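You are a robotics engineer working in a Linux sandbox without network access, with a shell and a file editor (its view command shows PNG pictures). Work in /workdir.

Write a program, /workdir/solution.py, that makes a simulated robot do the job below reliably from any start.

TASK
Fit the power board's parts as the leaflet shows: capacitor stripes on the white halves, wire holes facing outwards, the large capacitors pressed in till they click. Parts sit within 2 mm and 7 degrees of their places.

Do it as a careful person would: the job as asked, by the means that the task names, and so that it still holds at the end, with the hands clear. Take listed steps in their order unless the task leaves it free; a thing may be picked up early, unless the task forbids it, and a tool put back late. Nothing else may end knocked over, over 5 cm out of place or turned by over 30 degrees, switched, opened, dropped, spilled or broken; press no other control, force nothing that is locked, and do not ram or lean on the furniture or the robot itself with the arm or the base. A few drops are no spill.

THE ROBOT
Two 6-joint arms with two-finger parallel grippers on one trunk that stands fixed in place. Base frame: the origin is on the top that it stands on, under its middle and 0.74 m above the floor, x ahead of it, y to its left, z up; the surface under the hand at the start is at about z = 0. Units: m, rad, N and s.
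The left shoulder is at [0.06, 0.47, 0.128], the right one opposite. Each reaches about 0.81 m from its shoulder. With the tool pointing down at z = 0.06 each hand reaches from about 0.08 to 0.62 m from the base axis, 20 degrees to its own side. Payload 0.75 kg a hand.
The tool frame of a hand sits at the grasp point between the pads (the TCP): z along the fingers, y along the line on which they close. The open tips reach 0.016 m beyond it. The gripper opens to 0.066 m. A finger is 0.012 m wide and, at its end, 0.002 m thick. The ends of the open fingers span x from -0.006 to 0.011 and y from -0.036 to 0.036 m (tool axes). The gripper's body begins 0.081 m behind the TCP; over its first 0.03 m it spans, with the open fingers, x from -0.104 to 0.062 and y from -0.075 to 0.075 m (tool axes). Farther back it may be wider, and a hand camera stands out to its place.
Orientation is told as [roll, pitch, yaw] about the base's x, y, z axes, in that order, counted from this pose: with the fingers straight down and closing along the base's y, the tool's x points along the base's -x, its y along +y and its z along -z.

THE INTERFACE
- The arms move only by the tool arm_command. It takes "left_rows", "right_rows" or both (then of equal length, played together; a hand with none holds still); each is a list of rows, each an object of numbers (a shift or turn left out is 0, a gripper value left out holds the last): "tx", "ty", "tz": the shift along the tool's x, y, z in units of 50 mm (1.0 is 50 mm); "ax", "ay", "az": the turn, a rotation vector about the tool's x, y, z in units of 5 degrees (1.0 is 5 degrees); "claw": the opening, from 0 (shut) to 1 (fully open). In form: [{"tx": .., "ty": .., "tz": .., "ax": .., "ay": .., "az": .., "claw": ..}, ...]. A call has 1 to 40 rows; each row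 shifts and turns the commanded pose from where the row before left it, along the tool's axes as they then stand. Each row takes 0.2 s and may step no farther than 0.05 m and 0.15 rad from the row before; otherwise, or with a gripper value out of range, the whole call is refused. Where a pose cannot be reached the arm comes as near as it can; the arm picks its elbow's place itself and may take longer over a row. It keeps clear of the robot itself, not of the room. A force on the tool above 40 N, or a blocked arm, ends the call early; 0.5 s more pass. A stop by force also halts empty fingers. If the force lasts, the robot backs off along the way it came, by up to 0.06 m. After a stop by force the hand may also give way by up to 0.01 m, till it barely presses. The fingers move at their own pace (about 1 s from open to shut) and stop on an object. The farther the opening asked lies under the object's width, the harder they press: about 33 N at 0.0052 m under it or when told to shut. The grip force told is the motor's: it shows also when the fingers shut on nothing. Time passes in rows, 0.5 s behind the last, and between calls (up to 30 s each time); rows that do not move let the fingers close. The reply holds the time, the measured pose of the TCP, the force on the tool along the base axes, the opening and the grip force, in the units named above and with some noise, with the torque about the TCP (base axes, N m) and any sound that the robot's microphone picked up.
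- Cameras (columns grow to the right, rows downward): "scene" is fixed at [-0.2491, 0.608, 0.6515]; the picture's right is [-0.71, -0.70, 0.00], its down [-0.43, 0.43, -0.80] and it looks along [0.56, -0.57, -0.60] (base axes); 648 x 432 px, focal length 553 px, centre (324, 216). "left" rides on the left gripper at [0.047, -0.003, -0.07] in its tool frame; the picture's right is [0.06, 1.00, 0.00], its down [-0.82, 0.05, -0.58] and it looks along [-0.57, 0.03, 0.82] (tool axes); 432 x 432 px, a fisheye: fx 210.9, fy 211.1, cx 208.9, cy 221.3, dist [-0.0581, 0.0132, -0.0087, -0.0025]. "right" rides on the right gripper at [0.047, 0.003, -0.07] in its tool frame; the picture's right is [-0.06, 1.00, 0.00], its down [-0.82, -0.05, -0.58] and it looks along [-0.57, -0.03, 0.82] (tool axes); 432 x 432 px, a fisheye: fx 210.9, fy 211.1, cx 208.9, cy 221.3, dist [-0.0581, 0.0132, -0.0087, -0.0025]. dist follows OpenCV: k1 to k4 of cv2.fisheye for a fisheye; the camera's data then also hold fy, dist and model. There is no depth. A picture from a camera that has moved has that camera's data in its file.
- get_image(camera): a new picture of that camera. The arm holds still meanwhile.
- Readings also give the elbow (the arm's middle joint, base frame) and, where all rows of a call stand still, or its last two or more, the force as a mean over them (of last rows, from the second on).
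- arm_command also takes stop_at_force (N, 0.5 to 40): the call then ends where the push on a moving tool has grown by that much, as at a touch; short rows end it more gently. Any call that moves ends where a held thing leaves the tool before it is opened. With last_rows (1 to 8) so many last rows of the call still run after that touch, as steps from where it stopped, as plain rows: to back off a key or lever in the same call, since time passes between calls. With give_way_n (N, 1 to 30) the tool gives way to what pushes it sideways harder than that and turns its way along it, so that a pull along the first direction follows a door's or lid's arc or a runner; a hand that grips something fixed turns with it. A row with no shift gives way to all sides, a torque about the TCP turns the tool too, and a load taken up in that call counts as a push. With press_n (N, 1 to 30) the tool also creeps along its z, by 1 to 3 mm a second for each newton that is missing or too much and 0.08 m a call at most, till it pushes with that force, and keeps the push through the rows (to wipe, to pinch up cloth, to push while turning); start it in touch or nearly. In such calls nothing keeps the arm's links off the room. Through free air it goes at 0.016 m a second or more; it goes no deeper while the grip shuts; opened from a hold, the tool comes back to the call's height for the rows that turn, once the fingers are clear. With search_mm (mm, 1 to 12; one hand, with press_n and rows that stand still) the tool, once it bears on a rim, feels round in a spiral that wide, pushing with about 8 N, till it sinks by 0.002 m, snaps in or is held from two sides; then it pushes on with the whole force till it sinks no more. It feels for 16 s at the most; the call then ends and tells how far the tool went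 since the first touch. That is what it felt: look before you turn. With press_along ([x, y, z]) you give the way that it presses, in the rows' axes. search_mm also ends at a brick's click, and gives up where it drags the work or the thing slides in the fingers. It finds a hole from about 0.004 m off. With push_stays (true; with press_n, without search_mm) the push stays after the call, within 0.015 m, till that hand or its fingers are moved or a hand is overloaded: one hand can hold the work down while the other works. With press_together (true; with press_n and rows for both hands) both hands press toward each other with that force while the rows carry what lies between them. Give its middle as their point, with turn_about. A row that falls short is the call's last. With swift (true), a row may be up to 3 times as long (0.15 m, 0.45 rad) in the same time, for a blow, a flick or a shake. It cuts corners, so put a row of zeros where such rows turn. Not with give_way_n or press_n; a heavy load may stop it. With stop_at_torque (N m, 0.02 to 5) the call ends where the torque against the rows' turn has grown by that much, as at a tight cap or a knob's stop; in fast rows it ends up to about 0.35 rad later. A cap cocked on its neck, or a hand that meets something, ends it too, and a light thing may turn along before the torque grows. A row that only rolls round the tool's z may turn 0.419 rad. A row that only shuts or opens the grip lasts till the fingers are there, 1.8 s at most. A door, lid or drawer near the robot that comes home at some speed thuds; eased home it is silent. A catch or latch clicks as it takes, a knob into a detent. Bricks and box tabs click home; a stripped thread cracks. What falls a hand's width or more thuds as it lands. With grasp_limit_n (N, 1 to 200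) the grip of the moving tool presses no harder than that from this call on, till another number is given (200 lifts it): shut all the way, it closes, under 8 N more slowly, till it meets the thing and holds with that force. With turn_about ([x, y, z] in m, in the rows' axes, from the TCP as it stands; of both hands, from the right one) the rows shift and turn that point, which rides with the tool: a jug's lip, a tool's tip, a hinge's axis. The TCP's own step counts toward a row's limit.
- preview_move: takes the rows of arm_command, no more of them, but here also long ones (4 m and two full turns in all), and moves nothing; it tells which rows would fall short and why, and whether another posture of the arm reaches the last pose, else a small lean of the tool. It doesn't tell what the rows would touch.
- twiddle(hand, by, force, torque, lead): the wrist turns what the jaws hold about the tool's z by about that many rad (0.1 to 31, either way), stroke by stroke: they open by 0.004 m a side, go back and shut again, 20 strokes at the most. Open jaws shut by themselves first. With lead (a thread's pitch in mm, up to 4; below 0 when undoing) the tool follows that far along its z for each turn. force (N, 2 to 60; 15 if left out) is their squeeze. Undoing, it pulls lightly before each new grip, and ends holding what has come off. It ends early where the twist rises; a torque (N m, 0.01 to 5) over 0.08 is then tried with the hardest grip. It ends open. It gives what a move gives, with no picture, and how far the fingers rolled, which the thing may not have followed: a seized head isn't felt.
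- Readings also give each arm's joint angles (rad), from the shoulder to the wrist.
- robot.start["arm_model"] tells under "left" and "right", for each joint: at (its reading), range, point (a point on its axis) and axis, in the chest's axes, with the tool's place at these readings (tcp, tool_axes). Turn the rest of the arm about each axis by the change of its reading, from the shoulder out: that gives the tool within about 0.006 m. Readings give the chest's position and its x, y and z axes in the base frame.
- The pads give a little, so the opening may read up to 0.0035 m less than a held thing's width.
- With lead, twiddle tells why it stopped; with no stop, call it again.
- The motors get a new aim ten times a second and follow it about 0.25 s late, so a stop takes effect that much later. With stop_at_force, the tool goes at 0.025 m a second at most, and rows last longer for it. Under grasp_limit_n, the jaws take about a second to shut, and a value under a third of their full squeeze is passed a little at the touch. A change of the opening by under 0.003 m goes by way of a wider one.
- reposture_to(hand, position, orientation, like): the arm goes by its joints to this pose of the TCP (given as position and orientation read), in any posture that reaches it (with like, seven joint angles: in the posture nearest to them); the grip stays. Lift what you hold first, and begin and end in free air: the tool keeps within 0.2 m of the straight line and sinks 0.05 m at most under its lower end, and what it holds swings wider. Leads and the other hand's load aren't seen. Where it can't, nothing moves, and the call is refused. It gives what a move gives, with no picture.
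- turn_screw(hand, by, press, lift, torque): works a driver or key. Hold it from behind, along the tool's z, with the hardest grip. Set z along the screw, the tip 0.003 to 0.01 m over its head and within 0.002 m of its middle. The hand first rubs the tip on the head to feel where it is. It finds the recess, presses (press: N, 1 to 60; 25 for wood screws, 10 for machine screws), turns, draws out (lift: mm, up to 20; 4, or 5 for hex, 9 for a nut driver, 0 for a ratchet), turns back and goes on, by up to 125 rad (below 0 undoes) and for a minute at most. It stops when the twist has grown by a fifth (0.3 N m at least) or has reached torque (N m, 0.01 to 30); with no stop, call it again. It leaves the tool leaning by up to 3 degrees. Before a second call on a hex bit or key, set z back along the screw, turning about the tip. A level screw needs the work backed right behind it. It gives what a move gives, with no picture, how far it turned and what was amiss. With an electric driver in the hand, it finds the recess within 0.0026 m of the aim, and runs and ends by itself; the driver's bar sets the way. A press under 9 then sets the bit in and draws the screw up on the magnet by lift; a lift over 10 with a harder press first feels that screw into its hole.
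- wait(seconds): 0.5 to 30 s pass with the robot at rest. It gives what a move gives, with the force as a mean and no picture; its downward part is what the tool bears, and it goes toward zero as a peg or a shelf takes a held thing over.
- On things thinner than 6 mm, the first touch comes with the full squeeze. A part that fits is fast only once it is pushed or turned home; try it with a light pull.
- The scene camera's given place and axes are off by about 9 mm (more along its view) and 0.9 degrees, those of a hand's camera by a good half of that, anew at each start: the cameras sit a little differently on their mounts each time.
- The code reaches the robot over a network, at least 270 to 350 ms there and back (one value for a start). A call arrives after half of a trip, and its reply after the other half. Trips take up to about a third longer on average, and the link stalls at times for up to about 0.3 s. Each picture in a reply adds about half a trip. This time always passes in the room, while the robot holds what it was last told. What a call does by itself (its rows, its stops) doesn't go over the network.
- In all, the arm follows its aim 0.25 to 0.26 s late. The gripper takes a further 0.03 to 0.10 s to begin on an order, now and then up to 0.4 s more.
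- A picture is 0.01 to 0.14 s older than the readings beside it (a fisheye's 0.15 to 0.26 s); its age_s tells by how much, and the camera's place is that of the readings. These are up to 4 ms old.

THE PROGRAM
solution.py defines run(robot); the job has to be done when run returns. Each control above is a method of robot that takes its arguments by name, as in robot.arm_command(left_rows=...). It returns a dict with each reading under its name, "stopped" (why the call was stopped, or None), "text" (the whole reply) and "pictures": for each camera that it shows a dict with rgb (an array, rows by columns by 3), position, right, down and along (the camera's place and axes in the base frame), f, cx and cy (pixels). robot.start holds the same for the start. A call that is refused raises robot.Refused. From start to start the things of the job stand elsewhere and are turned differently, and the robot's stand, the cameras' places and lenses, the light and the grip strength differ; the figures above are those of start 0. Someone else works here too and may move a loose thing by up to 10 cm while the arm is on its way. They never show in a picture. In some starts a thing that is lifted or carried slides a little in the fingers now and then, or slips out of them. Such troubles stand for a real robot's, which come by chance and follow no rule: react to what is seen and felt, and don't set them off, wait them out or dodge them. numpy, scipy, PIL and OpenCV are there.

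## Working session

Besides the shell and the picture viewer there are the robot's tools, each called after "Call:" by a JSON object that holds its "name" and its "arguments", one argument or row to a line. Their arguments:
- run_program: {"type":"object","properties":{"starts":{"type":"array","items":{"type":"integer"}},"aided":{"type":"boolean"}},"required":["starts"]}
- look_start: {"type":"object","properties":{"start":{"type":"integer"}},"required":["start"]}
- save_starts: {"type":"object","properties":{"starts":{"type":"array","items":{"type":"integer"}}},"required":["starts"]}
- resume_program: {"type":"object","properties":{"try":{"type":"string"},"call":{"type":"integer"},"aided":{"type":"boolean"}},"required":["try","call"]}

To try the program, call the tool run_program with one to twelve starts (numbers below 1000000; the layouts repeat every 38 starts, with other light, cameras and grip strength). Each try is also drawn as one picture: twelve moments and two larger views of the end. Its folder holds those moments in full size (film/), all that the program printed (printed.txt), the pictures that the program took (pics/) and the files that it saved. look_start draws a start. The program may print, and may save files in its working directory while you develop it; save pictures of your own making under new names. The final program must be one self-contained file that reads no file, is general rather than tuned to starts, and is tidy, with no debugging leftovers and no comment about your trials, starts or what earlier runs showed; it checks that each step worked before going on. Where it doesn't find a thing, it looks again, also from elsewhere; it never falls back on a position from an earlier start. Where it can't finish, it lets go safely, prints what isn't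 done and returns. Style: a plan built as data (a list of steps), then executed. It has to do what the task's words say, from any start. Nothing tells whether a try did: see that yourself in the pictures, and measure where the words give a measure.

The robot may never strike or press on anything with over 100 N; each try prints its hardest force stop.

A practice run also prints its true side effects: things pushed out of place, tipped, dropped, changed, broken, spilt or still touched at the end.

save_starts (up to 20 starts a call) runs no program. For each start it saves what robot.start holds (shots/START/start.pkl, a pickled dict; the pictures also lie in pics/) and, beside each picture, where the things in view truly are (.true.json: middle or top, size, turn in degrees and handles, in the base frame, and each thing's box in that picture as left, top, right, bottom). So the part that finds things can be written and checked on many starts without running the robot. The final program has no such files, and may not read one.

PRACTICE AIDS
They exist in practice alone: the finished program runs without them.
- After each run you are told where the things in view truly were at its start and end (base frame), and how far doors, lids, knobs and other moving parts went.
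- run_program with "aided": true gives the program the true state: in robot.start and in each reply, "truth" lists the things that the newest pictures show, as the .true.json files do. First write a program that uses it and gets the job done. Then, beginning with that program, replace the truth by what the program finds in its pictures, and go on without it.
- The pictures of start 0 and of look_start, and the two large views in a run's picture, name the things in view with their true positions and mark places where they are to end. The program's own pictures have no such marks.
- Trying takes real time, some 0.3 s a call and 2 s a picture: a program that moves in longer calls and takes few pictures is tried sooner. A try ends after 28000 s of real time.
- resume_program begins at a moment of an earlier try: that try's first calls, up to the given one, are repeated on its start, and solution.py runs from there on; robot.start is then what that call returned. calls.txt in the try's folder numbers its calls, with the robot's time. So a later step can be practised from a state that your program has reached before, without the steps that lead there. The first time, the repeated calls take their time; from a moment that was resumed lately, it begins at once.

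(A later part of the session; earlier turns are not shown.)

```bash
cd /workdir; cat src/10_geometry.py src/15_solids.py src/20_view.py
```

```text
import itertools
import time
from dataclasses import dataclass, field
from functools import cached_property, lru_cache

import cv2
import numpy as np
from scipy.optimize import least_squares
from scipy.spatial import cKDTree

MM = 1e-3
DEG = np.pi / 180
UP = np.array([0.0, 0.0, 1.0])


# ---------------------------------------------------------------- geometry

def rx(a):
    c, s = np.cos(a), np.sin(a)
    return np.array([[1, 0, 0], [0, c, -s], [0, s, c]])


def ry(a):
    c, s = np.cos(a), np.sin(a)
    return np.array([[c, 0, s], [0, 1, 0], [-s, 0, c]])


def rz(a):
    c, s = np.cos(a), np.sin(a)
    return np.array([[c, -s, 0], [s, c, 0], [0, 0, 1]])


def turn(vector):
    """The rotation matrix of a rotation vector."""
    return cv2.Rodrigues(np.array(vector, float))[0]


def rotvec(R):
    """The rotation vector of a rotation matrix."""
    v = np.array([R[2, 1] - R[1, 2], R[0, 2] - R[2, 0], R[1, 0] - R[0, 1]]) / 2
    s, c = np.linalg.norm(v), (np.trace(R) - 1) / 2
    if s > 1e-6:
        return v * (np.arctan2(s, c) / s)
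    return v if c > 0 else cv2.Rodrigues(np.array(R, float))[0].ravel()


def pose(R=None, p=(0, 0, 0)):
    M = np.eye(4)
    if R is not None:
        M[:3, :3] = R
    M[:3, 3] = p
    return M


def shift(x=0.0, y=0.0, z=0.0):
    return pose(None, (x, y, z))


def inverse(M):
    return pose(M[:3, :3].T, -M[:3, :3].T @ M[:3, 3])


def from_twist(x):
    """The pose of six numbers: a rotation vector and a shift."""
    return pose(turn(x[:3]), x[3:6])


def to_twist(M):
    return np.concatenate([rotvec(M[:3, :3]), M[:3, 3]])


def moved(M, points):
    return np.asarray(points) @ M[:3, :3].T + M[:3, 3]


def unit(v):
    return v / np.maximum(np.linalg.norm(v, axis=-1, keepdims=True), 1e-12)


def blend(A, B, t):
    """The pose at the share t of the straight way from A to B."""
    R = A[:3, :3] @ turn(t * rotvec(A[:3, :3].T @ B[:3, :3]))
    return pose(R, A[:3, 3] * (1 - t) + B[:3, 3] * t)


def apart(A, B):
    """Distance and angle between two poses."""
    return np.linalg.norm(A[:3, 3] - B[:3, 3]), np.linalg.norm(rotvec(A[:3, :3].T @ B[:3, :3]))


DOWN = np.diag([-1.0, 1.0, -1.0])


def pointing(yaw=0.0, pitch=0.0, roll=0.0):
    """A tool orientation, counted from the fingers pointing straight down."""
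    return rz(yaw) @ ry(pitch) @ rx(roll) @ DOWN


# ---------------------------------------------------------------- solids

class Solids:
    """Convex bodies, each given by its corners and its faces' outward normals."""

    FAR = 0.06

    def __init__(self, corners=np.zeros((0, 16, 3)), normals=np.zeros((0, 10, 3))):
        self.corners, self.normals = corners, normals

    def __add__(self, other):
        return Solids(np.concatenate([self.corners, other.corners]), np.concatenate([self.normals, other.normals]))

    def __getitem__(self, index):
        return Solids(self.corners[index], self.normals[index])

    def at(self, M):
        return Solids(moved(M, self.corners), self.normals @ M[:3, :3].T)

    @cached_property
    def bounds(self):
        return self.corners.min(1), self.corners.max(1)

    @cached_property
    def offsets(self):
        return (self.normals @ self.corners.transpose(0, 2, 1)).max(2)

    def gap(self, other):
        """The least room between these bodies and those, never overrated; below 0 they overlap."""
        (low, high), (other_low, other_high) = self.bounds, other.bounds
        room = np.maximum(low[:, None] - other_high, other_low - high[:, None]).max(2)
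        i, j = np.nonzero(room < self.FAR)
        if not len(i):
            return self.FAR
        room = room[i, j]
        for a, m, b, n in ((self, i, other, j), (other, j, self, i)):
            beyond = (a.normals[m] @ b.corners[n].transpose(0, 2, 1)).min(2) - a.offsets[m]
            room = np.maximum(room, beyond.max(1))
        return min(room.min(), self.FAR)

    def in_cone(self, eye, along, slope):
        """Those of the bodies that may show in a cone of sight."""
        low, high = self.bounds
        way, radius = (low + high) / 2 - eye, np.linalg.norm(high - low, axis=1) / 2
        ahead = way @ along
        return self[np.linalg.norm(way - ahead[:, None] * along, axis=1) < ahead * slope + radius * np.hypot(1, slope)]

    def first_hit(self, eye, directions):
        """How far rays from the eye go till they meet a body."""
        first = np.full(len(directions), np.inf)
        for normals, offsets in zip(self.normals, self.offsets):
            slope = normals @ directions.T
            ahead = (offsets - normals @ eye)[:, None] / np.where(abs(slope) < 1e-9, 1e-9, slope)
            enter, leave = np.where(slope <= -1e-9, ahead, 0).max(0), np.where(slope > -1e-9, ahead, np.inf).min(0)
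            first = np.where(enter < leave, np.minimum(enter, first), first)
        return first


def prism(bottom, top):
    """The body between two polygons of four or eight corners (mm)."""
    bottom, top = np.array(bottom) * MM, np.array(top) * MM
    corners = np.vstack([bottom, top])
    sides = np.cross(np.roll(top, 1, 0) - bottom, np.roll(bottom, 1, 0) - top)
    ends = [np.cross(p[len(p) // 2] - p[0], p[-1] - p[1]) for p in (bottom, top)]
    normals = unit(np.vstack([sides, *ends]))
    on_faces = np.vstack([(bottom + top) / 2, bottom.mean(0), top.mean(0)])
    normals *= np.sign(((on_faces - corners.mean(0)) * normals).sum(1))[:, None]
    return Solids(np.resize(corners, (1, 16, 3)), np.resize(normals, (1, 10, 3)))


def rectangle(x, y, z):
    return [(x[0], y[0], z), (x[1], y[0], z), (x[1], y[1], z), (x[0], y[1], z)]


def box(x, y, z):
    """A box from its spans in mm."""
    return prism(rectangle(x, y, z[0]), rectangle(x, y, z[1]))


def column(radius, z):
    """An eight-sided body round a cylinder on the z axis (mm)."""
    angles = (np.arange(8) + 0.5) * np.pi / 4
    ring = np.c_[np.cos(angles), np.sin(angles), 0 * angles] * radius * 1.05
    return prism(ring + UP * z[0], ring + UP * z[1])


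def together(solids):
    return sum(solids, Solids())


# ---------------------------------------------------------------- pictures

class View:
    """A picture with its lens and its camera's pose."""

    WIDEST = 1.35
    CIRCLE = 205

    def __init__(self, data):
        self.rgb = np.asarray(data["rgb"], np.uint8)
        self.focal = np.array([data["f"], data.get("fy", data["f"])])
        self.centre = np.array([data["cx"], data["cy"]])
        self.dist = np.array(data["dist"]) if data.get("model") == "fisheye" else None
        u, _, v = np.linalg.svd(np.array([data["right"], data["down"], data["along"]]).T)
        self.told = pose(u @ v, data["position"])
        self.pose = self.told
        self.arm = None
        self.joints = None

    def _bent(self, t):
        u, k = t * t, self.dist
        return t * (1 + u * (k[0] + u * (k[1] + u * (k[2] + u * k[3]))))

    def pixels(self, points, camera=None):
        camera = self.pose if camera is None else camera
        X = (points - camera[:3, 3]) @ camera[:3, :3]
        if self.dist is None:
            return X[..., :2] / np.maximum(X[..., 2:], 1e-6) * self.focal + self.centre
        r = np.maximum(np.hypot(X[..., 0], X[..., 1]), 1e-12)
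        bent = self._bent(np.minimum(np.arctan2(r, X[..., 2]), self.WIDEST))
        return X[..., :2] * (bent / r)[..., None] * self.focal + self.centre

    def rays(self, uv, camera=None):
        camera = self.pose if camera is None else camera
        m = (np.asarray(uv, float) - self.centre) / self.focal
        r = np.maximum(np.hypot(m[..., 0], m[..., 1]), 1e-12)
        if self.dist is None:
            t = np.arctan(r)
        else:
            table = np.linspace(0, self.WIDEST, 400)
            t = np.interp(r, self._bent(table), table)
        local = np.concatenate([m * (np.sin(t) / r)[..., None], np.cos(t)[..., None]], -1)
        return local @ camera[:3, :3].T

    def shows(self, uv):
        """Whether these pixels lie in the picture and inside the lens' circle."""
        inside = ((uv > 2) & (uv < np.array(self.rgb.shape[1::-1]) - 3)).all(-1)
        return inside if self.dist is None else inside & (np.linalg.norm(uv - self.centre, axis=-1) < self.CIRCLE)

    def on_level(self, uv, height):
        """Where these pixels' rays meet a level plane."""
        d, eye = self.rays(uv), self.pose[:3, 3]
        return eye + d * ((height - eye[2]) / np.minimum(d[..., 2], -1e-3))[..., None]


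def sample(image, uv):
    """The image's values at an array of pixel places."""
    flat = np.asarray(uv, np.float32).reshape(-1, 2)
    n = len(flat)
    grid = np.zeros((max(1, -(-n // 1024)) * 1024, 2), np.float32)
    grid[:n] = flat
    values = cv2.remap(image, grid.reshape(-1, 1024, 2), None, cv2.INTER_LINEAR)
    return values.reshape((-1,) + image.shape[2:])[:n].reshape(uv.shape[:-1] + image.shape[2:])
```

```bash
cd /workdir; cat src/45_models.py src/47_fit.py
```

```text
# ---------------------------------------------------------------- what the parts look like

PIN_LENGTH = 5.5
AXES = np.eye(3)
ROUND = np.array([rz(a) for a in np.arange(24) * 15 * DEG])
CUBE = np.array([R for R in (AXES[list(order)] * signs for order in itertools.permutations(range(3))
                             for signs in itertools.product((1, -1), repeat=3)) if np.linalg.det(R) > 0])


def spread_over(low, high, spacing):
    """The middles of about equal pieces of a span."""
    count = max(1, round((high - low) / spacing))
    return low + (np.arange(count) + 0.5) * (high - low) / count


class Model:
    """A thing's edges and coloured surfaces, put together in mm from boxes, drums, marks and pins."""

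    def __init__(self, spacing=3.0):
        self.spacing = spacing
        self.boxes, self.drums, self.lines, self.spots = [], [], [], []

    def line(self, points, directions, lengths, normals, thin=False):
        """Adds edge points between faces with these two normals."""
        rows = np.zeros((len(points), 14))
        rows[:, :3], rows[:, 3:6], rows[:, 6:9], rows[:, 9:12] = points, directions, *normals
        rows[:, 12], rows[:, 13] = lengths, thin
        self.lines.append(rows)

    def edge(self, start, end, normals, thin=False):
        start, end = np.array(start, float), np.array(end, float)
        length = np.linalg.norm(end - start)
        shares = spread_over(0, length, self.spacing / (1 + thin)) / length
        self.line(start + shares[:, None] * (end - start), unit(end - start), length / len(shares), normals, thin)

    def circle(self, radius, z, facing, x=0.0, rim=False):
        angles = spread_over(0, 2 * np.pi, min(self.spacing / radius, 0.8))
        out = np.c_[np.cos(angles), np.sin(angles), 0 * angles]
        normals = facing * UP, out if rim else facing * UP
        self.line(out * radius + (x, 0, z), np.cross(UP, out), 2 * np.pi * radius / len(out), normals)

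    def surface(self, points, normals, area, colour):
        self.spots += [[*p, *n, area / len(points), colour] for p, n in zip(*np.broadcast_arrays(points, normals))]

    def paint(self, covered, colour):
        for spot in self.spots:
            if covered(np.array(spot[:3]), np.array(spot[3:6])):
                spot[7] = colour

    def box(self, x, y, z, colour):
        spans = np.array([x, y, z], float)
        self.boxes.append(spans)
        for a, b, c in ((0, 1, 2), (1, 2, 0), (2, 0, 1)):
            for i, j in itertools.product((0, 1), repeat=2):
                corner = AXES[a] * spans[a, i] + AXES[b] * spans[b, j]
                self.edge(*(corner + AXES[c] * end for end in spans[c]), (AXES[a] * (2 * i - 1), AXES[b] * (2 * j - 1)))
            grid = [AXES[b] * u + AXES[c] * v for u in spread_over(*spans[b], self.spacing)
                    for v in spread_over(*spans[c], self.spacing)]
            for i in (0, 1):
                area = np.ptp(spans[b]) * np.ptp(spans[c])
                self.surface(np.array(grid) + AXES[a] * spans[a, i], AXES[a] * (2 * i - 1), area, colour)
        return self

    def drum(self, radius, z, colour):
        self.drums.append((radius, *z))
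        out = ROUND[:, :, 0]
        for height in spread_over(*z, self.spacing):
            self.surface(out * radius + UP * height, out, 2 * np.pi * radius * np.ptp(z) / len(spread_over(*z, self.spacing)), colour)
        for height, facing in zip(z, (-1, 1)):
            self.circle(radius, height, facing, rim=True)
            self.surface(UP[None] * height, UP * facing, np.pi * 1.5 ** 2, colour)
            for r in spread_over(1.5, radius, self.spacing):
                self.surface(out[::2] * r + UP * height, UP * facing, 2 * np.pi * r * self.spacing, colour)
        return self

    def patch(self, x, y, z, facing, colour):
        """A rectangular mark on a face: one of the three spans is a single number."""
        spans = np.array([np.broadcast_to(span, 2) for span in (x, y, z)], float)
        a = np.argmin(np.ptp(spans, axis=1))
        b, c, normal = (a + 1) % 3, (a + 2) % 3, AXES[a] * facing
        corners = [AXES[a] * spans[a, 0] + AXES[b] * spans[b, i] + AXES[c] * spans[c, j]
                   for i, j in ((0, 0), (1, 0), (1, 1), (0, 1))]
        for start, end in zip(corners, corners[1:] + corners[:1]):
            self.edge(start, end, (normal, normal))
        self.paint(lambda p, n: n @ normal > 0.9 and np.all((p > spans[:, 0] - 0.6) & (p < spans[:, 1] + 0.6)), None)
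        grid = [AXES[a] * spans[a, 0] + AXES[b] * u + AXES[c] * v
                for u in spread_over(*spans[b], self.spacing) for v in spread_over(*spans[c], self.spacing)]
        self.surface(np.array(grid), normal, np.ptp(spans[b]) * np.ptp(spans[c]), colour)
        return self

    def dot(self, radius, z, colour, x=0.0):
        """A round mark on a top face."""
        self.circle(radius, z, 1, x)
        self.paint(lambda p, n: n[2] > 0.9 and np.linalg.norm(p - (x, 0, z)) < radius + 0.4, colour)
        return self

    def stripe(self, radius, z, degrees, colour):
        """A stripe up a drum's +x side and over its shoulder."""
        for out in (rz(sign * degrees * DEG)[:, 0] for sign in (-1, 1)):
            self.edge(*(out * radius + UP * height for height in z), (out, out))
        self.paint(lambda p, n: p[2] > z[0] and p[0] > np.cos(degrees * DEG) * np.hypot(p[0], p[1]), colour)
        return self

    def pins(self, places):
        for x, y in places:
            self.edge((x, y, -0.5), (x, y, 0.7 - PIN_LENGTH), (0 * UP, 0 * UP), thin=True)
        return self

    @cached_property
    def edges(self):
        """Points, directions, the two faces' normals, lengths and thinness, without buried points."""
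        rows = np.vstack(self.lines)
        buried = self.covered(rows[None, :, :3] + 0.6 * (rows[:, 6:9] + rows[:, 9:12]), 0 * UP[None, None])[0]
        rows = rows[~buried].astype(np.float32)
        return rows[:, :3], rows[:, 3:6], rows[:, 6:9], rows[:, 9:12], rows[:, 12], rows[:, 13] > 0

    @cached_property
    def faces(self):
        """For each colour: points, normals and areas."""
        colours = {spot[7] for spot in self.spots} - {None}
        rows = {colour: np.array([spot[:7] for spot in self.spots if spot[7] == colour], np.float32) for colour in colours}
        return {colour: (r[:, :3], r[:, 3:6], r[:, 6]) for colour, r in sorted(rows.items())}

    def covered(self, points, ways):
        """Whether the ways that start at these points pass through the thing."""
        ways = np.where(abs(ways) < 1e-6, np.float32(1e-6), ways)
        hit = False
        for spans in self.boxes:
            near, far = ((spans[:, i].astype(np.float32) + inset - points) / ways for i, inset in ((0, 0.3), (1, -0.3)))
            low, high = np.minimum(near, far), np.maximum(near, far)
            enter = np.maximum(np.maximum(low[..., 0], low[..., 1]), np.maximum(low[..., 2], 0))
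            hit = hit | (enter < np.minimum(np.minimum(high[..., 0], high[..., 1]), high[..., 2]))
        (x, y, z), (u, v, w) = np.moveaxis(points, -1, 0), np.moveaxis(ways, -1, 0)
        for radius, bottom, top in self.drums:
            speed = u * u + v * v
            nearest = -(x * u + y * v) / speed
            half = np.sqrt(np.maximum(nearest ** 2 - (x * x + y * y - (radius - 0.3) ** 2) / speed, 0))
            near, far = (bottom + 0.3 - z) / w, (top - 0.3 - z) / w
            enter = np.maximum(np.maximum(nearest - half, np.minimum(near, far)), 0)
            hit = hit | (enter < np.minimum(nearest + half, np.maximum(near, far)))
        return hit

    def outline(self, eyes):
        """The edges as seen from these eyes (mm): points, directions, lengths, thinness, in sight, on the contour."""
        points, directions, first, second, lengths, thin = self.edges
        first, second = (eyes @ n.T > (points * n).sum(1) + 3 for n in (first, second))
        points, directions = [np.broadcast_to(points, (len(eyes), *points.shape))], [directions]
        lengths, facing, contour = [lengths], [first | second | thin], [(first != second) | thin]
        for radius, bottom, top in self.drums:
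            heights = spread_over(bottom, top, self.spacing)
            half = np.arccos(np.minimum(radius / np.maximum(np.hypot(eyes[:, 0], eyes[:, 1]), 1e-6), 1))
            angles = np.repeat(np.arctan2(eyes[:, 1], eyes[:, 0])[:, None] + half[:, None] * [-1, 1], len(heights), 1)
            ring = np.broadcast_arrays(radius * np.cos(angles), radius * np.sin(angles), np.tile(heights, 2))
            points.append(np.stack(ring, -1).astype(np.float32))
            directions.append(np.tile(UP, (2 * len(heights), 1)))
            lengths.append(np.full(2 * len(heights), (top - bottom) / len(heights)))
            facing.append(np.broadcast_to(half[:, None] > 0, angles.shape))
            contour.append(facing[-1])
        points, lengths = np.concatenate(points, 1), np.concatenate(lengths)
        seen = np.concatenate(facing, 1) & ~self.covered(points, eyes[:, None] - points)
        thin = np.r_[thin, np.zeros(len(lengths) - len(thin), bool)]
        return points, np.concatenate(directions), lengths, thin, seen, np.concatenate(contour, 1)


def capacitor(radius, height, colour):
    model = Model().drum(radius, (0, height), colour).stripe(radius, (3, height), 30, "pale")
    return model.dot(0.73 * radius, height, "silver")


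def terminal():
    model = Model(2.5).box((-11.4, 11.4), (-6, 6), (0, 17.5), "sky")
    for x in (-7.62, 0, 7.62):
        model.dot(2.7, 17.5, None, x).patch((x - 2.5, x + 2.5), -6, (2, 9), -1, "socket")
    return model


def heat_sink():
    model = Model(4).box((-17, 17), (-1.2, 1.2), (0, 38.5), "black")
    for x in ((-17.5, -11), (11, 17.5)):
        model.box(x, (-6.4, 6.4), (0, 38.5), "black")
    return model


MODELS = {
    "film capacitor": Model().box((-13, 13), (-5.5, 5.5), (0, 19.5), "yellow"),
    "buzzer": Model(2.5).drum(9, (0, 14.5), "black").dot(1.5, 14.5, "silver"),
    "screw terminal": terminal(),
    "choke": Model().drum(10, (0, 3), "black").drum(9, (3, 19.5), "copper").drum(10, (19.5, 22.5), "black"),
    "small capacitor": capacitor(8, 25.5, "purple"),
    "power relay": Model().box((-6.35, 6.35), (-14.5, 14.5), (0, 25.5), "cream").patch((-5, 5), (9, 13), 25.5, 1, "black"),
    "transformer": (Model(4).box((-20.5, 20.5), (-17.5, 17.5), (0, 20), "blue").box((-14, 14), (-15, 15), (20, 28.5), "blue")
                    .patch((-11, 11), (-12, 12), 28.5, 1, "label").patch((-19, -15), (-14, 14), 20, 1, "yellow")),
    "heat sink": heat_sink(),
    "large capacitor": capacitor(12.5, 40.5, "black"),
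}


# ---------------------------------------------------------------- fitting models to pictures

# Each colour beside the table's grey: mean and scatter of log brightness, log red/green and
# log blue/green, and how much it tells when it is found.
COLOURS = {
    "yellow": ((0.1, 0.15, -0.9), (0.5, 0.12, 0.4), 1.0),
    "sky": ((0.0, -0.5, 0.2), (0.45, 0.25, 0.14), 1.0),
    "blue": ((-0.45, -0.4, 0.45), (0.45, 0.25, 0.22), 1.0),
    "purple": ((-0.4, 0.45, 0.7), (0.5, 0.25, 0.35), 1.0),
    "copper": ((-0.4, 0.55, -0.6), (0.6, 0.25, 0.35), 1.0),
    "black": ((-1.1, 0, 0), (0.55, 0.18, 0.18), 0.6),
    "cream": ((0.25, 0.03, -0.07), (0.5, 0.07, 0.08), 0.2),
    "label": ((0.3, 0, 0), (0.5, 0.1, 0.1), 0.2),
    "pale": ((0.1, 0, 0), (0.45, 0.1, 0.1), 0.3),
    "silver": ((0.0, 0, 0), (0.6, 0.1, 0.1), 0.2),
    "socket": ((-0.2, 0, 0), (0.9, 0.15, 0.12), 0.5),
}
DIRECTIONS = 8


def tints(rgb, grey):
    """Log brightness, log red/green and log blue/green beside the table's grey."""
    red, green, blue = np.moveaxis(np.log((rgb + np.float32(10)) / (grey + 10).astype(np.float32)), -1, 0)
    return np.stack([(red + green + blue) / 3, red - green, blue - green], -1)


def likeness(tint, colour):
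    """How well each pixel matches a colour, from 0 to 1."""
    mean, scatter, _ = COLOURS[colour]
    return (1 / (1 + (((tint - mean) / scatter) ** 2).sum(-1) ** 3 / 20)).astype(np.float32)


def turns(vectors):
    """The rotation matrices of many rotation vectors."""
    angle = np.maximum(np.linalg.norm(vectors, axis=-1), 1e-9)[:, None, None]
    K = np.cross(AXES, vectors[:, None]) / angle
    return AXES + np.sin(angle) * K + (1 - np.cos(angle)) * K @ K


class Glimpse:
    """The piece of a picture around one place, redrawn without the lens' bend, with its edges and thin lines.

    All is told in one frame: that of the room, or that of a tool. The camera's place may be
    in doubt; sway then turns a shift of it, in the room's axes, into this frame.
    """

    def __init__(self, view, centre, radius, blockers, frame=np.eye(4), sway=0.0):
        camera = inverse(frame) @ view.pose
        self.eye, self.sway = camera[:3, 3], sway * frame[:3, :3].T
        distance = np.linalg.norm(centre - self.eye)
        along = (centre - self.eye) / distance
        right = unit(np.cross(camera[:3, 1], along))
        self.axes = np.stack([right, np.cross(along, right), along], 1)
        self.focal = 1.25 * view.focal[0]
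        self.half = int(min(self.focal * radius / distance, 170))
        grid = np.arange(-self.half, self.half + 1) / self.focal
        rays = unit(np.stack(np.broadcast_arrays(grid, grid[:, None], 1.0), -1)) @ self.axes.T
        uv = view.pixels(self.eye + rays, camera).astype(np.float32)
        self.rgb = cv2.remap(view.rgb.astype(np.float32), uv, None, cv2.INTER_CUBIC).clip(0, 255)
        self.tint, self.matches = tints(cv2.GaussianBlur(self.rgb, (0, 0), 0.8), view.grey), {}
        coarse = rays[::3, ::3]
        depth = blockers.in_cone(self.eye, along, 1.5 * self.half / self.focal).first_hit(self.eye, coarse.reshape(-1, 3))
        depth = np.minimum(depth.reshape(coarse.shape[:2]), 9) * view.shows(uv[::3, ::3])
        depth[[0, -1]] = depth[:, [0, -1]] = 0
        self.depth = cv2.erode(depth, np.ones((2, 2)), anchor=(0, 0)) / MM
        self._find_features(view.grey)

    def _find_features(self, grey):
        image = np.log(self.rgb + 0.2 * grey.mean().astype(np.float32))
        smooth = cv2.GaussianBlur(image, (0, 0), 0.9)
        gx, gy = (cv2.Scharr(smooth, -1, *d) / 32 for d in ((1, 0), (0, 1)))
        xx, xy, yy = ((a * b).mean(-1) for a, b in ((gx, gx), (gx, gy), (gy, gy)))
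        edge = np.sqrt((xx + yy + np.hypot(xx - yy, 2 * xy)) / 2)
        edges = self._crests(edge, np.arctan2(2 * xy, xx - yy) / 2, max(0.012, 2.2 * np.percentile(edge, 30)))
        smooth = cv2.GaussianBlur(image.mean(-1), (0, 0), 1.1)
        gx, gy = (cv2.Scharr(smooth, -1, *d) / 32 for d in ((1, 0), (0, 1)))
        xx, xy, yy = (cv2.Scharr(g, -1, *d) / 32 for g, d in ((gx, (1, 0)), (gx, (0, 1)), (gy, (0, 1))))
        bend = (abs(xx + yy) + np.hypot(xx - yy, 2 * xy)) / 2
        across = np.arctan2(2 * xy, xx - yy) / 2 + np.pi / 2 * (xx + yy < 0)
        lines = self._crests(bend, across, max(0.004, 2.2 * np.percentile(bend, 30)), np.hypot(gx, gy) < 1.1 * bend)
        self.features = np.vstack([[[1e4, 1e4, 1, 0, 0]], edges, lines]).astype(np.float32)
        self.nearest = np.stack(self._lookups(edges, 1) + self._lookups(lines, 1 + len(edges)))

    def _crests(self, strength, across, least, allowed=True):
        """Where a strength peaks across its line: x, y, the normal, and a weight from 0 to 1."""
        y, x = np.nonzero((strength > least) & allowed)
        normal = np.c_[np.cos(across[y, x]), np.sin(across[y, x])]
        places, peak = np.c_[x, y], strength[y, x]
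        before, after = sample(strength, places - normal), sample(strength, places + normal)
        places = places + normal * ((before - after) / np.minimum(before - 2 * peak + after, -1e-9) / 2)[:, None]
        return np.c_[places, normal, peak ** 2 / (peak ** 2 + (1.5 * least) ** 2)][(peak >= before) & (peak > after)]

    def _lookups(self, features, first):
        """For each direction and pixel, the number of the nearest feature that runs about that way."""
        size, maps = 2 * self.half + 1, []
        x, y = np.rint(features[:, :2]).clip(0, size - 1).astype(int).T
        for angle in np.arange(DIRECTIONS) * np.pi / DIRECTIONS:
            chosen = np.nonzero(abs(features[:, 2:4] @ [np.cos(angle), np.sin(angle)]) > np.cos(27 * DEG))[0]
            numbers = np.zeros((size, size), np.int32)
            numbers[y[chosen], x[chosen]] = chosen + first
            labels = cv2.distanceTransformWithLabels((numbers == 0).astype(np.uint8), cv2.DIST_L2, 3,
                                                     labelType=cv2.DIST_LABEL_PIXEL)[1]
            maps.append(np.r_[0, numbers[numbers > 0]].astype(np.int32)[labels])
        return maps

    def stance(self, fits):
        """For each fit: the turn from the model into this view, and the eye in the model's frame (mm)."""
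        way = self.eye + fits.offset @ self.sway.T - fits.centre
        eyes = np.einsum("hij,hi->hj", fits.R, way) / MM + fits.kind.middle / MM
        return (self.axes.T @ fits.R).astype(np.float32), eyes.astype(np.float32)

    def project(self, X):
        """The pixels of points in the view's axes (mm), and whether nothing blocks them."""
        uv = X[..., :2] * (self.focal / np.maximum(X[..., 2:], 1)) + self.half
        cells = uv.clip(0, 2 * self.half).astype(int) // 3
        return uv, self.depth[cells[..., 1], cells[..., 0]] > np.sqrt((X * X).sum(-1)) - 1.5

    def edge_misses(self, fits):
        """Pairs each edge point in sight with a feature. Gives its fit's number, its miss across the
        edge and its whole distance (pixels), the miss's slopes, the feature's weight, the length and the kind."""
        R, eyes = self.stance(fits)
        points, directions, lengths, thin, seen, contour = fits.kind.model.outline(eyes)
        X = (points - eyes[:, None]) @ R.transpose(0, 2, 1)
        uv, free = self.project(X)
        h, n = np.nonzero(seen & free)
        X, uv, T = X[h, n], uv[h, n], (directions.astype(np.float32) @ R.transpose(0, 2, 1))[h, n]
        slant, scale = X[:, :2] / X[:, 2:], self.focal / X[:, 2]
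        run = T[:, :2] - slant * T[:, 2:]
        short = np.hypot(run[:, 0], run[:, 1]) + 1e-6
        normal = np.c_[-run[:, 1], run[:, 0]] / short[:, None]
        sector = np.rint(np.arctan2(normal[:, 1], normal[:, 0]) * DIRECTIONS / np.pi).astype(int) % DIRECTIONS
        x, y = np.rint(uv).astype(int).T
        feature = self.features[self.nearest[sector + DIRECTIONS * thin[n], y, x]]
        way = feature[:, :2] - uv
        miss = (way * normal).sum(1)
        distance = np.maximum(abs(miss), np.hypot(way[:, 0], way[:, 1]) - 0.8)
        push = (np.c_[normal, -(normal * slant).sum(1)] * scale[:, None]) @ self.axes.T / MM
        lever = (X @ self.axes.T) * MM + (self.eye + fits.offset @ self.sway.T - fits.centre)[h]
        slopes = np.c_[np.cross(lever, push), push, -push @ self.sway]
        weight = feature[:, 4] * (normal * feature[:, 2:4]).sum(1) ** 8
        return h, miss, distance, slopes, weight, lengths[n] * short * scale, contour[h, n], thin[n]

    def colour_scores(self, fits):
        """For each fit, how well the surfaces' colours match, and the best that they could."""
        R, eyes = self.stance(fits)
        model, score, most = fits.kind.model, 0, 0
        for colour, (points, normals, areas) in model.faces.items():
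            if colour not in self.matches:
                self.matches[colour] = likeness(self.tint, colour)
            ways = eyes[:, None] - points
            X = -ways @ R.transpose(0, 2, 1)
            uv, free = self.project(X)
            area = areas * np.maximum((ways * normals).sum(-1), 0) * self.focal ** 2 / np.maximum(X[..., 2], 1) ** 3
            area *= free & ~model.covered(points, ways)
            telling = COLOURS[colour][2]
            score += (area * (sample(self.matches[colour], uv) * (1 + telling) - 1)).sum(1)
            most += area.sum(1) * telling
        return score, most


class Fits:
    """Many guesses at one part's pose, which are drawn towards the edges in some glimpses."""

    AREA_WORTH = 0.12
    PIN_WORTH = 2.0

    def __init__(self, kind, R, centre, doubt, sway=MM):
        """Doubt tells how far the turns about and the shifts along the frame's axes may be off."""
        self.kind, self.R = kind, np.array(R, float).reshape(-1, 3, 3)
        count = len(self.R)
        self.centre, self.offset = np.broadcast_to(centre, (count, 3)).copy(), np.zeros((count, 3))
        self.firmness = np.broadcast_to(np.concatenate([np.broadcast_to(doubt, (count, 6)), np.full((count, 3), sway)], 1) ** -2.0, (count, 9))
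        self.strayed, self.score, self.share = np.zeros((count, 9)), np.zeros(count), np.zeros(count)

    def keep(self, index):
        for name in ("R", "centre", "offset", "firmness", "strayed", "score", "share"):
            setattr(self, name, getattr(self, name)[index])
        return self

    def vary(self, changes):
        """Replaces each guess by copies of it that are turned in their own axes."""
        count = len(self.R)
        self.keep(np.repeat(np.arange(count), len(changes)))
        self.R = self.R @ np.tile(changes, (count, 1, 1))
        return self

    def pose(self, i=0):
        return pose(self.R[i], self.centre[i] - self.R[i] @ self.kind.middle)

    def draw(self, glimpses, reaches):
        """One step for each reach: the distance in pixels up to which a feature pulls."""
        count = len(self.R)
        for reach in reaches:
            A = self.firmness[:, :, None] * np.eye(9)
            b = -self.firmness * self.strayed
            for glimpse in glimpses:
                h, miss, distance, slopes, weight, length, contour, thin = glimpse.edge_misses(self)
                weight = weight * length * (0.5 + 0.5 * contour + thin) / (1 + (distance / reach) ** 2) ** 2
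                rows = np.zeros((count, np.bincount(h, minlength=1).max() + 1, 10))
                order = np.arange(len(h)) - np.searchsorted(h, h)
                rows[h, order] = np.c_[slopes, miss] * (np.sqrt(weight / 6) / max(reach / 2, 0.6))[:, None]
                product = rows.transpose(0, 2, 1) @ rows
                A, b = A + product[:, :9, :9], b + product[:, :9, 9]
            step = np.linalg.solve(A + np.diag(np.repeat([0.25, 0.006, 0.006], 3) ** -2.0), b[..., None])[..., 0]
            self.R, self.centre, self.offset = turns(step[:, :3]) @ self.R, self.centre + step[:, 3:6], self.offset + step[:, 6:]
            self.strayed, self.information = self.strayed + step, A
        return self

    def rank(self, glimpses, reach, count):
        """Scores the guesses and keeps that many of the best, leaving out those that are alike."""
        score, most = -(self.firmness * self.strayed ** 2).sum(1), 1e-6
        for glimpse in glimpses:
            h, _, distance, _, weight, length, contour, thin = glimpse.edge_misses(self)
            length = length * np.where(thin, self.PIN_WORTH, 1)
            found, expected = weight * np.exp(-(distance / reach) ** 2), np.where(contour, 0.35, 0.2)
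            colours, best = glimpse.colour_scores(self)
            score = score + np.bincount(h, length * (found - expected), len(score)) + self.AREA_WORTH * colours
            most = most + np.bincount(h, length * (1 - expected), len(score)) + self.AREA_WORTH * best
        self.score, self.share, kept = score, score / most, []
        for i in np.argsort(-score):
            alike = (np.einsum("hij,ij->h", self.R[kept], self.R[i]) > 2.98) & (abs(self.centre[kept] - self.centre[i]).max(1, initial=0) < 0.002)
            if not alike.any():
                kept.append(i)
            if len(kept) == count:
                break
        return self.keep(kept)
```

```bash
cd /workdir; cat src/30_kinematics.py src/35_arm.py src/37_travel.py
```

```text
# ---------------------------------------------------------------- kinematics

SIDE = {"left": 1.0, "right": -1.0}
ELBOW_OFFSET, UPPER_ARM, FOREARM, HAND = 0.05955, 0.3, 0.3, 0.19974
JOINT_LOW = np.array([-3.054, -1.815, 0.035, -3.054, -1.833, -3.054])
JOINT_HIGH = np.array([3.054, 1.222, 3.107, 3.054, 2.199, 3.054])
EASY_LOW = np.array([-1.5, -1.2, 0.42, -2.6, 0.25, -2.96])
EASY_HIGH = np.array([2.2, 1.17, 3.0, 2.6, 2.13, 2.96])

# A finger's cross sections from its tip back: z, span in x and span in y from its pad (mm).
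FINGER = [(16, (0, 10), (0, 2)), (0, (-6, 12), (0.5, 7.5)), (-35, (-22, 17), (2, 20)),
          (-52, (-30, 30), (3, 25)), (-80, (-27, 27), (3, 25))]
PALM = (box((-34, 34), (-75, 75), (-112, -77)) + box((30, 62), (-15, 15), (-118, -64))
        + box((-112, -30), (-24, 24), (-142, -86)) + column(42, (-225, -110)))
FOREARM_BODY = column(36, (-35, 310))
UPPER_ARM_BODY = box((-30, 30), (-35, 35), (0, 270)) + box((-30, 100), (-48, 48), (255, 335))
BASE_BODY = column(100, (-128, -112)) + column(68, (-112, 30)) + box((-200, -60), (-50, 50), (-128, -80))
FINGER_BODY = together(prism(rectangle(x0, y0, z0), rectangle(x1, y1, z1))
                       for (z0, x0, y0), (z1, x1, y1) in zip(FINGER, FINGER[1:]))
PAD = np.array([0.004, 0.0, 0.009])


@lru_cache(maxsize=256)
def fingers(opening):
    one = FINGER_BODY.at(shift(y=opening / 2))
    return one + one.at(np.diag([1.0, -1, 1, 1]))


@lru_cache(maxsize=256)
def hand(opening):
    return fingers(opening) + PALM


class Kinematics:
    """One arm's joints and tool, as its motors tell them and as they truly lie."""

    SPREAD = np.repeat([0.02, 0.003, 0.04, 0.04, 0.012, 0.005, 0.004], 3)

    def __init__(self, side, start):
        self.side, self.sign = side, -SIDE[side]
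        model = start["arm_model"][side]
        chest = np.array(start["chest position"])
        self.shoulder = chest + model["point"][1]
        self.base = BASE_BODY.at(shift(*self.shoulder))
        tool = self.nominal(np.array(model["at"])[[0, 1, 3, 4, 5, 6]])
        self.told_mount = inverse(tool) @ View(start["pictures"][side]).told
        self.set_errors(np.zeros(len(self.SPREAD)))

    def set_errors(self, x):
        """Takes the errors of the stand (6), the joints (6), the camera's mount (6) and sag (3)."""
        self.errors = x
        self.stand = shift(*self.shoulder) @ from_twist(x[:6]) @ shift(*-self.shoulder)
        self.mount = self.told_mount @ from_twist(x[12:18])

    def chain(self, q):
        """The nominal poses of the tool, the forearm and the upper arm."""
        upper = rz(self.sign * q[0]) @ ry(q[1])
        elbow = self.shoulder + upper @ [ELBOW_OFFSET, 0, UPPER_ARM]
        fore = upper @ ry(q[2])
        wrist = elbow + fore[:, 2] * FOREARM
        R = fore @ rz(self.sign * q[3]) @ ry(q[4]) @ rz(self.sign * q[5])
        return pose(R, wrist + R[:, 2] * HAND), pose(fore, elbow), pose(upper, self.shoulder)

    def nominal(self, q):
        return self.chain(q)[0]

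    def nominal_joints(self, tool):
        """The joints for a nominal tool pose, or None beyond the arm's length."""
        w = tool[:3, 3] - tool[:3, 2] * HAND - self.shoulder
        upper, bend = np.hypot(ELBOW_OFFSET, UPPER_ARM), np.arctan2(ELBOW_OFFSET, UPPER_ARM)
        c = (w @ w - upper ** 2 - FOREARM ** 2) / (2 * upper * FOREARM)
        if abs(c) > 1:
            return None
        waist, elbow = np.arctan2(w[1], w[0]), np.arccos(c)
        lift = np.arctan2(np.hypot(w[0], w[1]), w[2])
        lift -= np.arctan2(FOREARM * np.sin(elbow), upper + FOREARM * c)
        X = (rz(waist) @ ry(lift + elbow)).T @ tool[:3, :3]
        return np.array([self.sign * waist, lift - bend, elbow + bend,
                         self.sign * np.arctan2(X[1, 2], X[0, 2]),
                         np.arccos(np.clip(X[2, 2], -1, 1)),
                         self.sign * np.arctan2(X[2, 1], -X[2, 0])])

    @staticmethod
    def load(q):
        """The moments of the arm's weight on the shoulder, the elbow and the wrist, roughly."""
        fore = q[1] + q[2]
        wrist = np.sin(fore) * np.cos(q[4]) + np.cos(fore) * np.sin(q[4]) * np.cos(q[3])
        return np.array([np.sin(q[1] + 0.2) + 0.6 * np.sin(fore), np.sin(fore), wrist])

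    def joint_errors(self, q):
        """How far the links lie from the motors' angles."""
        errors = self.errors[6:12].copy()
        errors[[1, 2, 4]] += self.errors[18:21] * self.load(q)
        return errors

    def tool(self, q):
        return self.stand @ self.nominal(q + self.joint_errors(q))

    def camera(self, q):
        return self.tool(q) @ self.mount

    def joints(self, tool):
        """The motors' angles that bring the tool truly to this pose, or None."""
        q = self.nominal_joints(inverse(self.stand) @ tool)
        if q is None:
            return None
        q = q - self.joint_errors(q - self.errors[6:12])
        q[5] = (q[5] + np.pi) % (2 * np.pi) - np.pi
        return q

    def reach(self, tool):
        """Like joints, but only well within the joints' ranges and clear of straight postures."""
        q = self.joints(tool)
        return q if q is not None and np.all(q > EASY_LOW) and np.all(q < EASY_HIGH) else None

    def bodies(self, q, carried):
        """What the tool carries, with the forearm, and apart from them the upper arm."""
        tool, fore, upper = (self.stand @ M for M in self.chain(q + self.joint_errors(q)))
        return carried.at(tool) + FOREARM_BODY.at(fore), UPPER_ARM_BODY.at(upper)


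# ---------------------------------------------------------------- motion

FULL_OPENING = 0.066
ROW_SHIFT, ROW_TURN = 0.048, 0.145
STILL = {"tx": 0.0}


class Arm(Kinematics):
    """Drives one arm. The aims lead the motors by as much as friction and weight hold them back."""

    FRICTION = np.array([0.002, 0.012, 0.008, 0.0035, 0.003, 0.003])
    SCATTER = np.array([0.0017, 0.003, 0.003, 0.0025, 0.0025, 0.0025])
    SAG = np.array([0.010, 0.0, 0.0])

    def __init__(self, side, robot):
        super().__init__(side, robot.start)
        self.robot = robot
        self.bias = np.zeros(6)
        self.read(robot.start)
        self.aim = self.at.copy()
        self.take_aim()

    def read(self, reply):
        roll, pitch, yaw = reply[self.side + "_orientation"]
        self.at = self.nominal_joints(pose(pointing(yaw, pitch, roll), reply[self.side + "_position"]))
        self.opening = reply[self.side + "_grip_width"]
        self.reply = reply

    def take_aim(self):
        """Sets the aim to where the arm is, so that later rows count from a known pose."""
        told = {key: self.reply[f"{self.side}_{key}"] for key in ("position", "orientation")}
        try:
            reply = self.robot.reposture_to(hand=self.side, like=self.reply[self.side + "_joint angles"], **told)
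        except self.robot.Refused:
            return
        self.aim = self.at.copy()
        self.read(reply)

    def here(self):
        return self.tool(self.at)

    def look(self):
        view = View(self.robot.get_image(camera=self.side)["pictures"][self.side])
        self.at = self.nominal_joints(view.told @ inverse(self.told_mount))
        view.arm, view.joints, view.opening = self, self.at, self.opening
        view.pose = self.camera(self.at)
        return view

    def rows(self, aims):
        """The rows that take the aim through these joint angles."""
        rows, before = [], self.nominal(self.aim)
        for q in aims:
            goal = self.nominal(q)
            distance, angle = apart(before, goal)
            count = int(max(distance / ROW_SHIFT, angle / ROW_TURN)) + 1
            for after in [blend(before, goal, (i + 1) / count) for i in range(count)]:
                step = to_twist(inverse(before) @ after) / np.repeat([5 * DEG, 0.05], 3)
                rows.append(dict(zip(("ax", "ay", "az", "tx", "ty", "tz"), step.tolist())))
                before = after
            self.aim = q
        return rows

    def send(self, rows, **options):
        for i in range(0, len(rows), 40):
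            self.read(self.robot.arm_command(**{self.side + "_rows": rows[i:i + 40]}, **options))
            reply = self.reply
            if reply["stopped"] or "press_n" in options:
                self.take_aim()
                break
        return reply

    def follow(self, path, opening=None, rest=0, free=True, **options):
        """Moves the motors along a path of joint angles. A joint that is not to move keeps its aim."""
        aims, aim, before, asked = [], self.aim, self.at, np.zeros(6, bool)
        for q in path:
            moving = abs(q - before) > 0.0005
            lead = self.bias + self.FRICTION * np.sign(q - before)
            lead[[1, 2, 4]] -= self.SAG * self.load(q)
            aim, before = np.where(moving, q + lead, aim), np.where(moving, q, before)
            aims.append(aim)
            asked |= moving
        rows = self.rows(aims) + [STILL] * rest
        if opening is not None:
            rows[0]["claw"] = min(opening / FULL_OPENING, 1.0)
        reply = self.send(rows, **options)
        if free and not reply["stopped"]:
            self.bias = np.clip(self.bias + 0.5 * asked * (before - self.at), -0.025, 0.025)
        return reply

    def grip(self, opening, **options):
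        return self.send([{"claw": min(opening / FULL_OPENING, 1.0)}], **options)

    def correction(self, goal, tip, tolerance, loose=()):
        """The miss of a frame that rides on the tool, in tolerances, and the joint steps that mend it best.

        Every joint that moves adds scatter, so as few move as need be. Loose joints are left to a later move.
        """
        def miss(q):
            now = self.tool(q) @ tip
            return np.r_[rotvec(goal[:3, :3] @ now[:3, :3].T), goal[:3, 3] - now[:3, 3]] / tolerance

        error = miss(self.at)
        J = np.stack([(error - miss(self.at + d)) / 1e-5 for d in np.eye(6) * 1e-5], 1)
        options = []
        for chosen in itertools.product((False, True), repeat=6):
            used = np.array(chosen)
            if used[list(loose)].all():
                step = np.zeros(6)
                step[used] = np.linalg.lstsq(J[:, used], error, rcond=None)[0]
                left = np.linalg.norm(error - J @ step)
                step[list(loose)], used[list(loose)] = 0, False
                options.append((np.hypot(left, np.linalg.norm((J * self.SCATTER)[:, used])), step))
        return options[0][0], min(options[1:], key=lambda option: option[0])[1]

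    def settle(self, goal, tolerance, tip=np.eye(4), loose=(), tries=5):
        """Brings the tool, or a frame that rides on it, to a pose near by. Tells whether it got there."""
        for _ in range(tries):
            miss, step = self.correction(goal, tip, tolerance, loose)
            if miss < 1:
                return True
            self.follow([self.at + step], rest=1)
        return self.correction(goal, tip, tolerance, loose)[0] < 1

    def joint_line(self, start, goal, pace=0.88):
        """Joint angles from start to goal, a row apart."""
        tools = [self.nominal(start + (goal - start) * t) for t in np.linspace(0, 1, 9)]
        steps = np.array([apart(a, b) for a, b in zip(tools, tools[1:])]) / [ROW_SHIFT, ROW_TURN]
        count = int(8 * steps.max() / pace) + 1
        return [start + (goal - start) * (i + 1) / count for i in range(count)]

    def straight_line(self, start, goal, step=0.02):
        """Joint angles that carry the tool straight from one pose to another."""
        distance, angle = apart(start, goal)
        count = int(max(distance / step, angle / 0.12)) + 1
        return [self.joints(blend(start, goal, (i + 1) / count)) for i in range(count)]


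def within(degrees, sideways, height):
    """A tolerance for Arm.settle, from degrees and millimetres."""
    return np.array([degrees * DEG] * 3 + [sideways * MM] * 2 + [height * MM])


# ---------------------------------------------------------------- ways through the room

TABLE = box((-1500, 1500), (-1500, 1500), (-300, 0))
POST = column(52, (0, 85)) + prism(rectangle((-30, 30), (-30, 30), 60), rectangle((-190, -110), (-40, 40), 560))
ROOMY = 0.02


def clearance(arm, q, carried, obstacles):
    """The room that an arm in this posture has to the obstacles and to itself."""
    front, upper = arm.bodies(q, carried)
    return min(front.gap(obstacles), front[:-1].gap(upper + arm.base))


def is_clear(arm, stops, carried, obstacles):
    """Whether the way through these postures keeps its distance, which may shrink towards its ends."""
    way = [stops[0]] + [q for a, b in zip(stops, stops[1:]) for q in arm.joint_line(a, b, 0.4)]
    first, last = (clearance(arm, q, carried, obstacles) - MM for q in (way[0], way[-1]))
    order = np.random.default_rng(0).permutation(len(way))
    return all(clearance(arm, way[i], carried, obstacles)
               > min(ROOMY, first + 0.003 * i, last + 0.003 * (len(way) - 1 - i)) for i in order)


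def ways_out(arm, q):
    """Postures that lie above or behind a posture."""
    tool = arm.tool(q)
    poses = [shift(z=up) @ tool for up in (0.04, 0.09, 0.16)] + [tool @ shift(z=-back) for back in (0.05, 0.12)]
    raised = [q - [0, lift, 0, 0, 0, 0] for lift in (0.15, 0.35) if q[1] - lift > EASY_LOW[1]]
    return [p for p in map(arm.reach, poses) if p is not None] + raised


def find_way(arm, goal, carried, obstacles):
    """A clear way from the arm's posture to another, as postures a row apart, or None."""
    def length(stops):
        return sum(np.linalg.norm((b - a) * [2, 2, 1.5, 0.8, 1, 0.8]) + 0.03 for a, b in zip(stops, stops[1:]))

    outs = [[]] + [[q] for q in ways_out(arm, arm.at)]
    ins = [[]] + [[q] for q in ways_out(arm, goal)]
    options = sorted(([arm.at, *a, *b, goal] for a in outs for b in ins), key=length)
    rng = np.random.default_rng(0)
    detours = []
    for stops in options * 4:
        middle = (arm.at + goal) / 2 + rng.normal(size=6) * [0.3, 0.25, 0.25, 0.3, 0.3, 0.8] - [0, 0.3, 0, 0, 0, 0]
        half = len(stops) // 2
        detours.append([*stops[:half], np.clip(middle, EASY_LOW, EASY_HIGH), *stops[half:]])
    for stops in options + sorted(detours, key=length):
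        if is_clear(arm, stops, carried, obstacles):
            return [q for a, b in zip(stops, stops[1:]) for q in arm.joint_line(a, b)]
    return None
```

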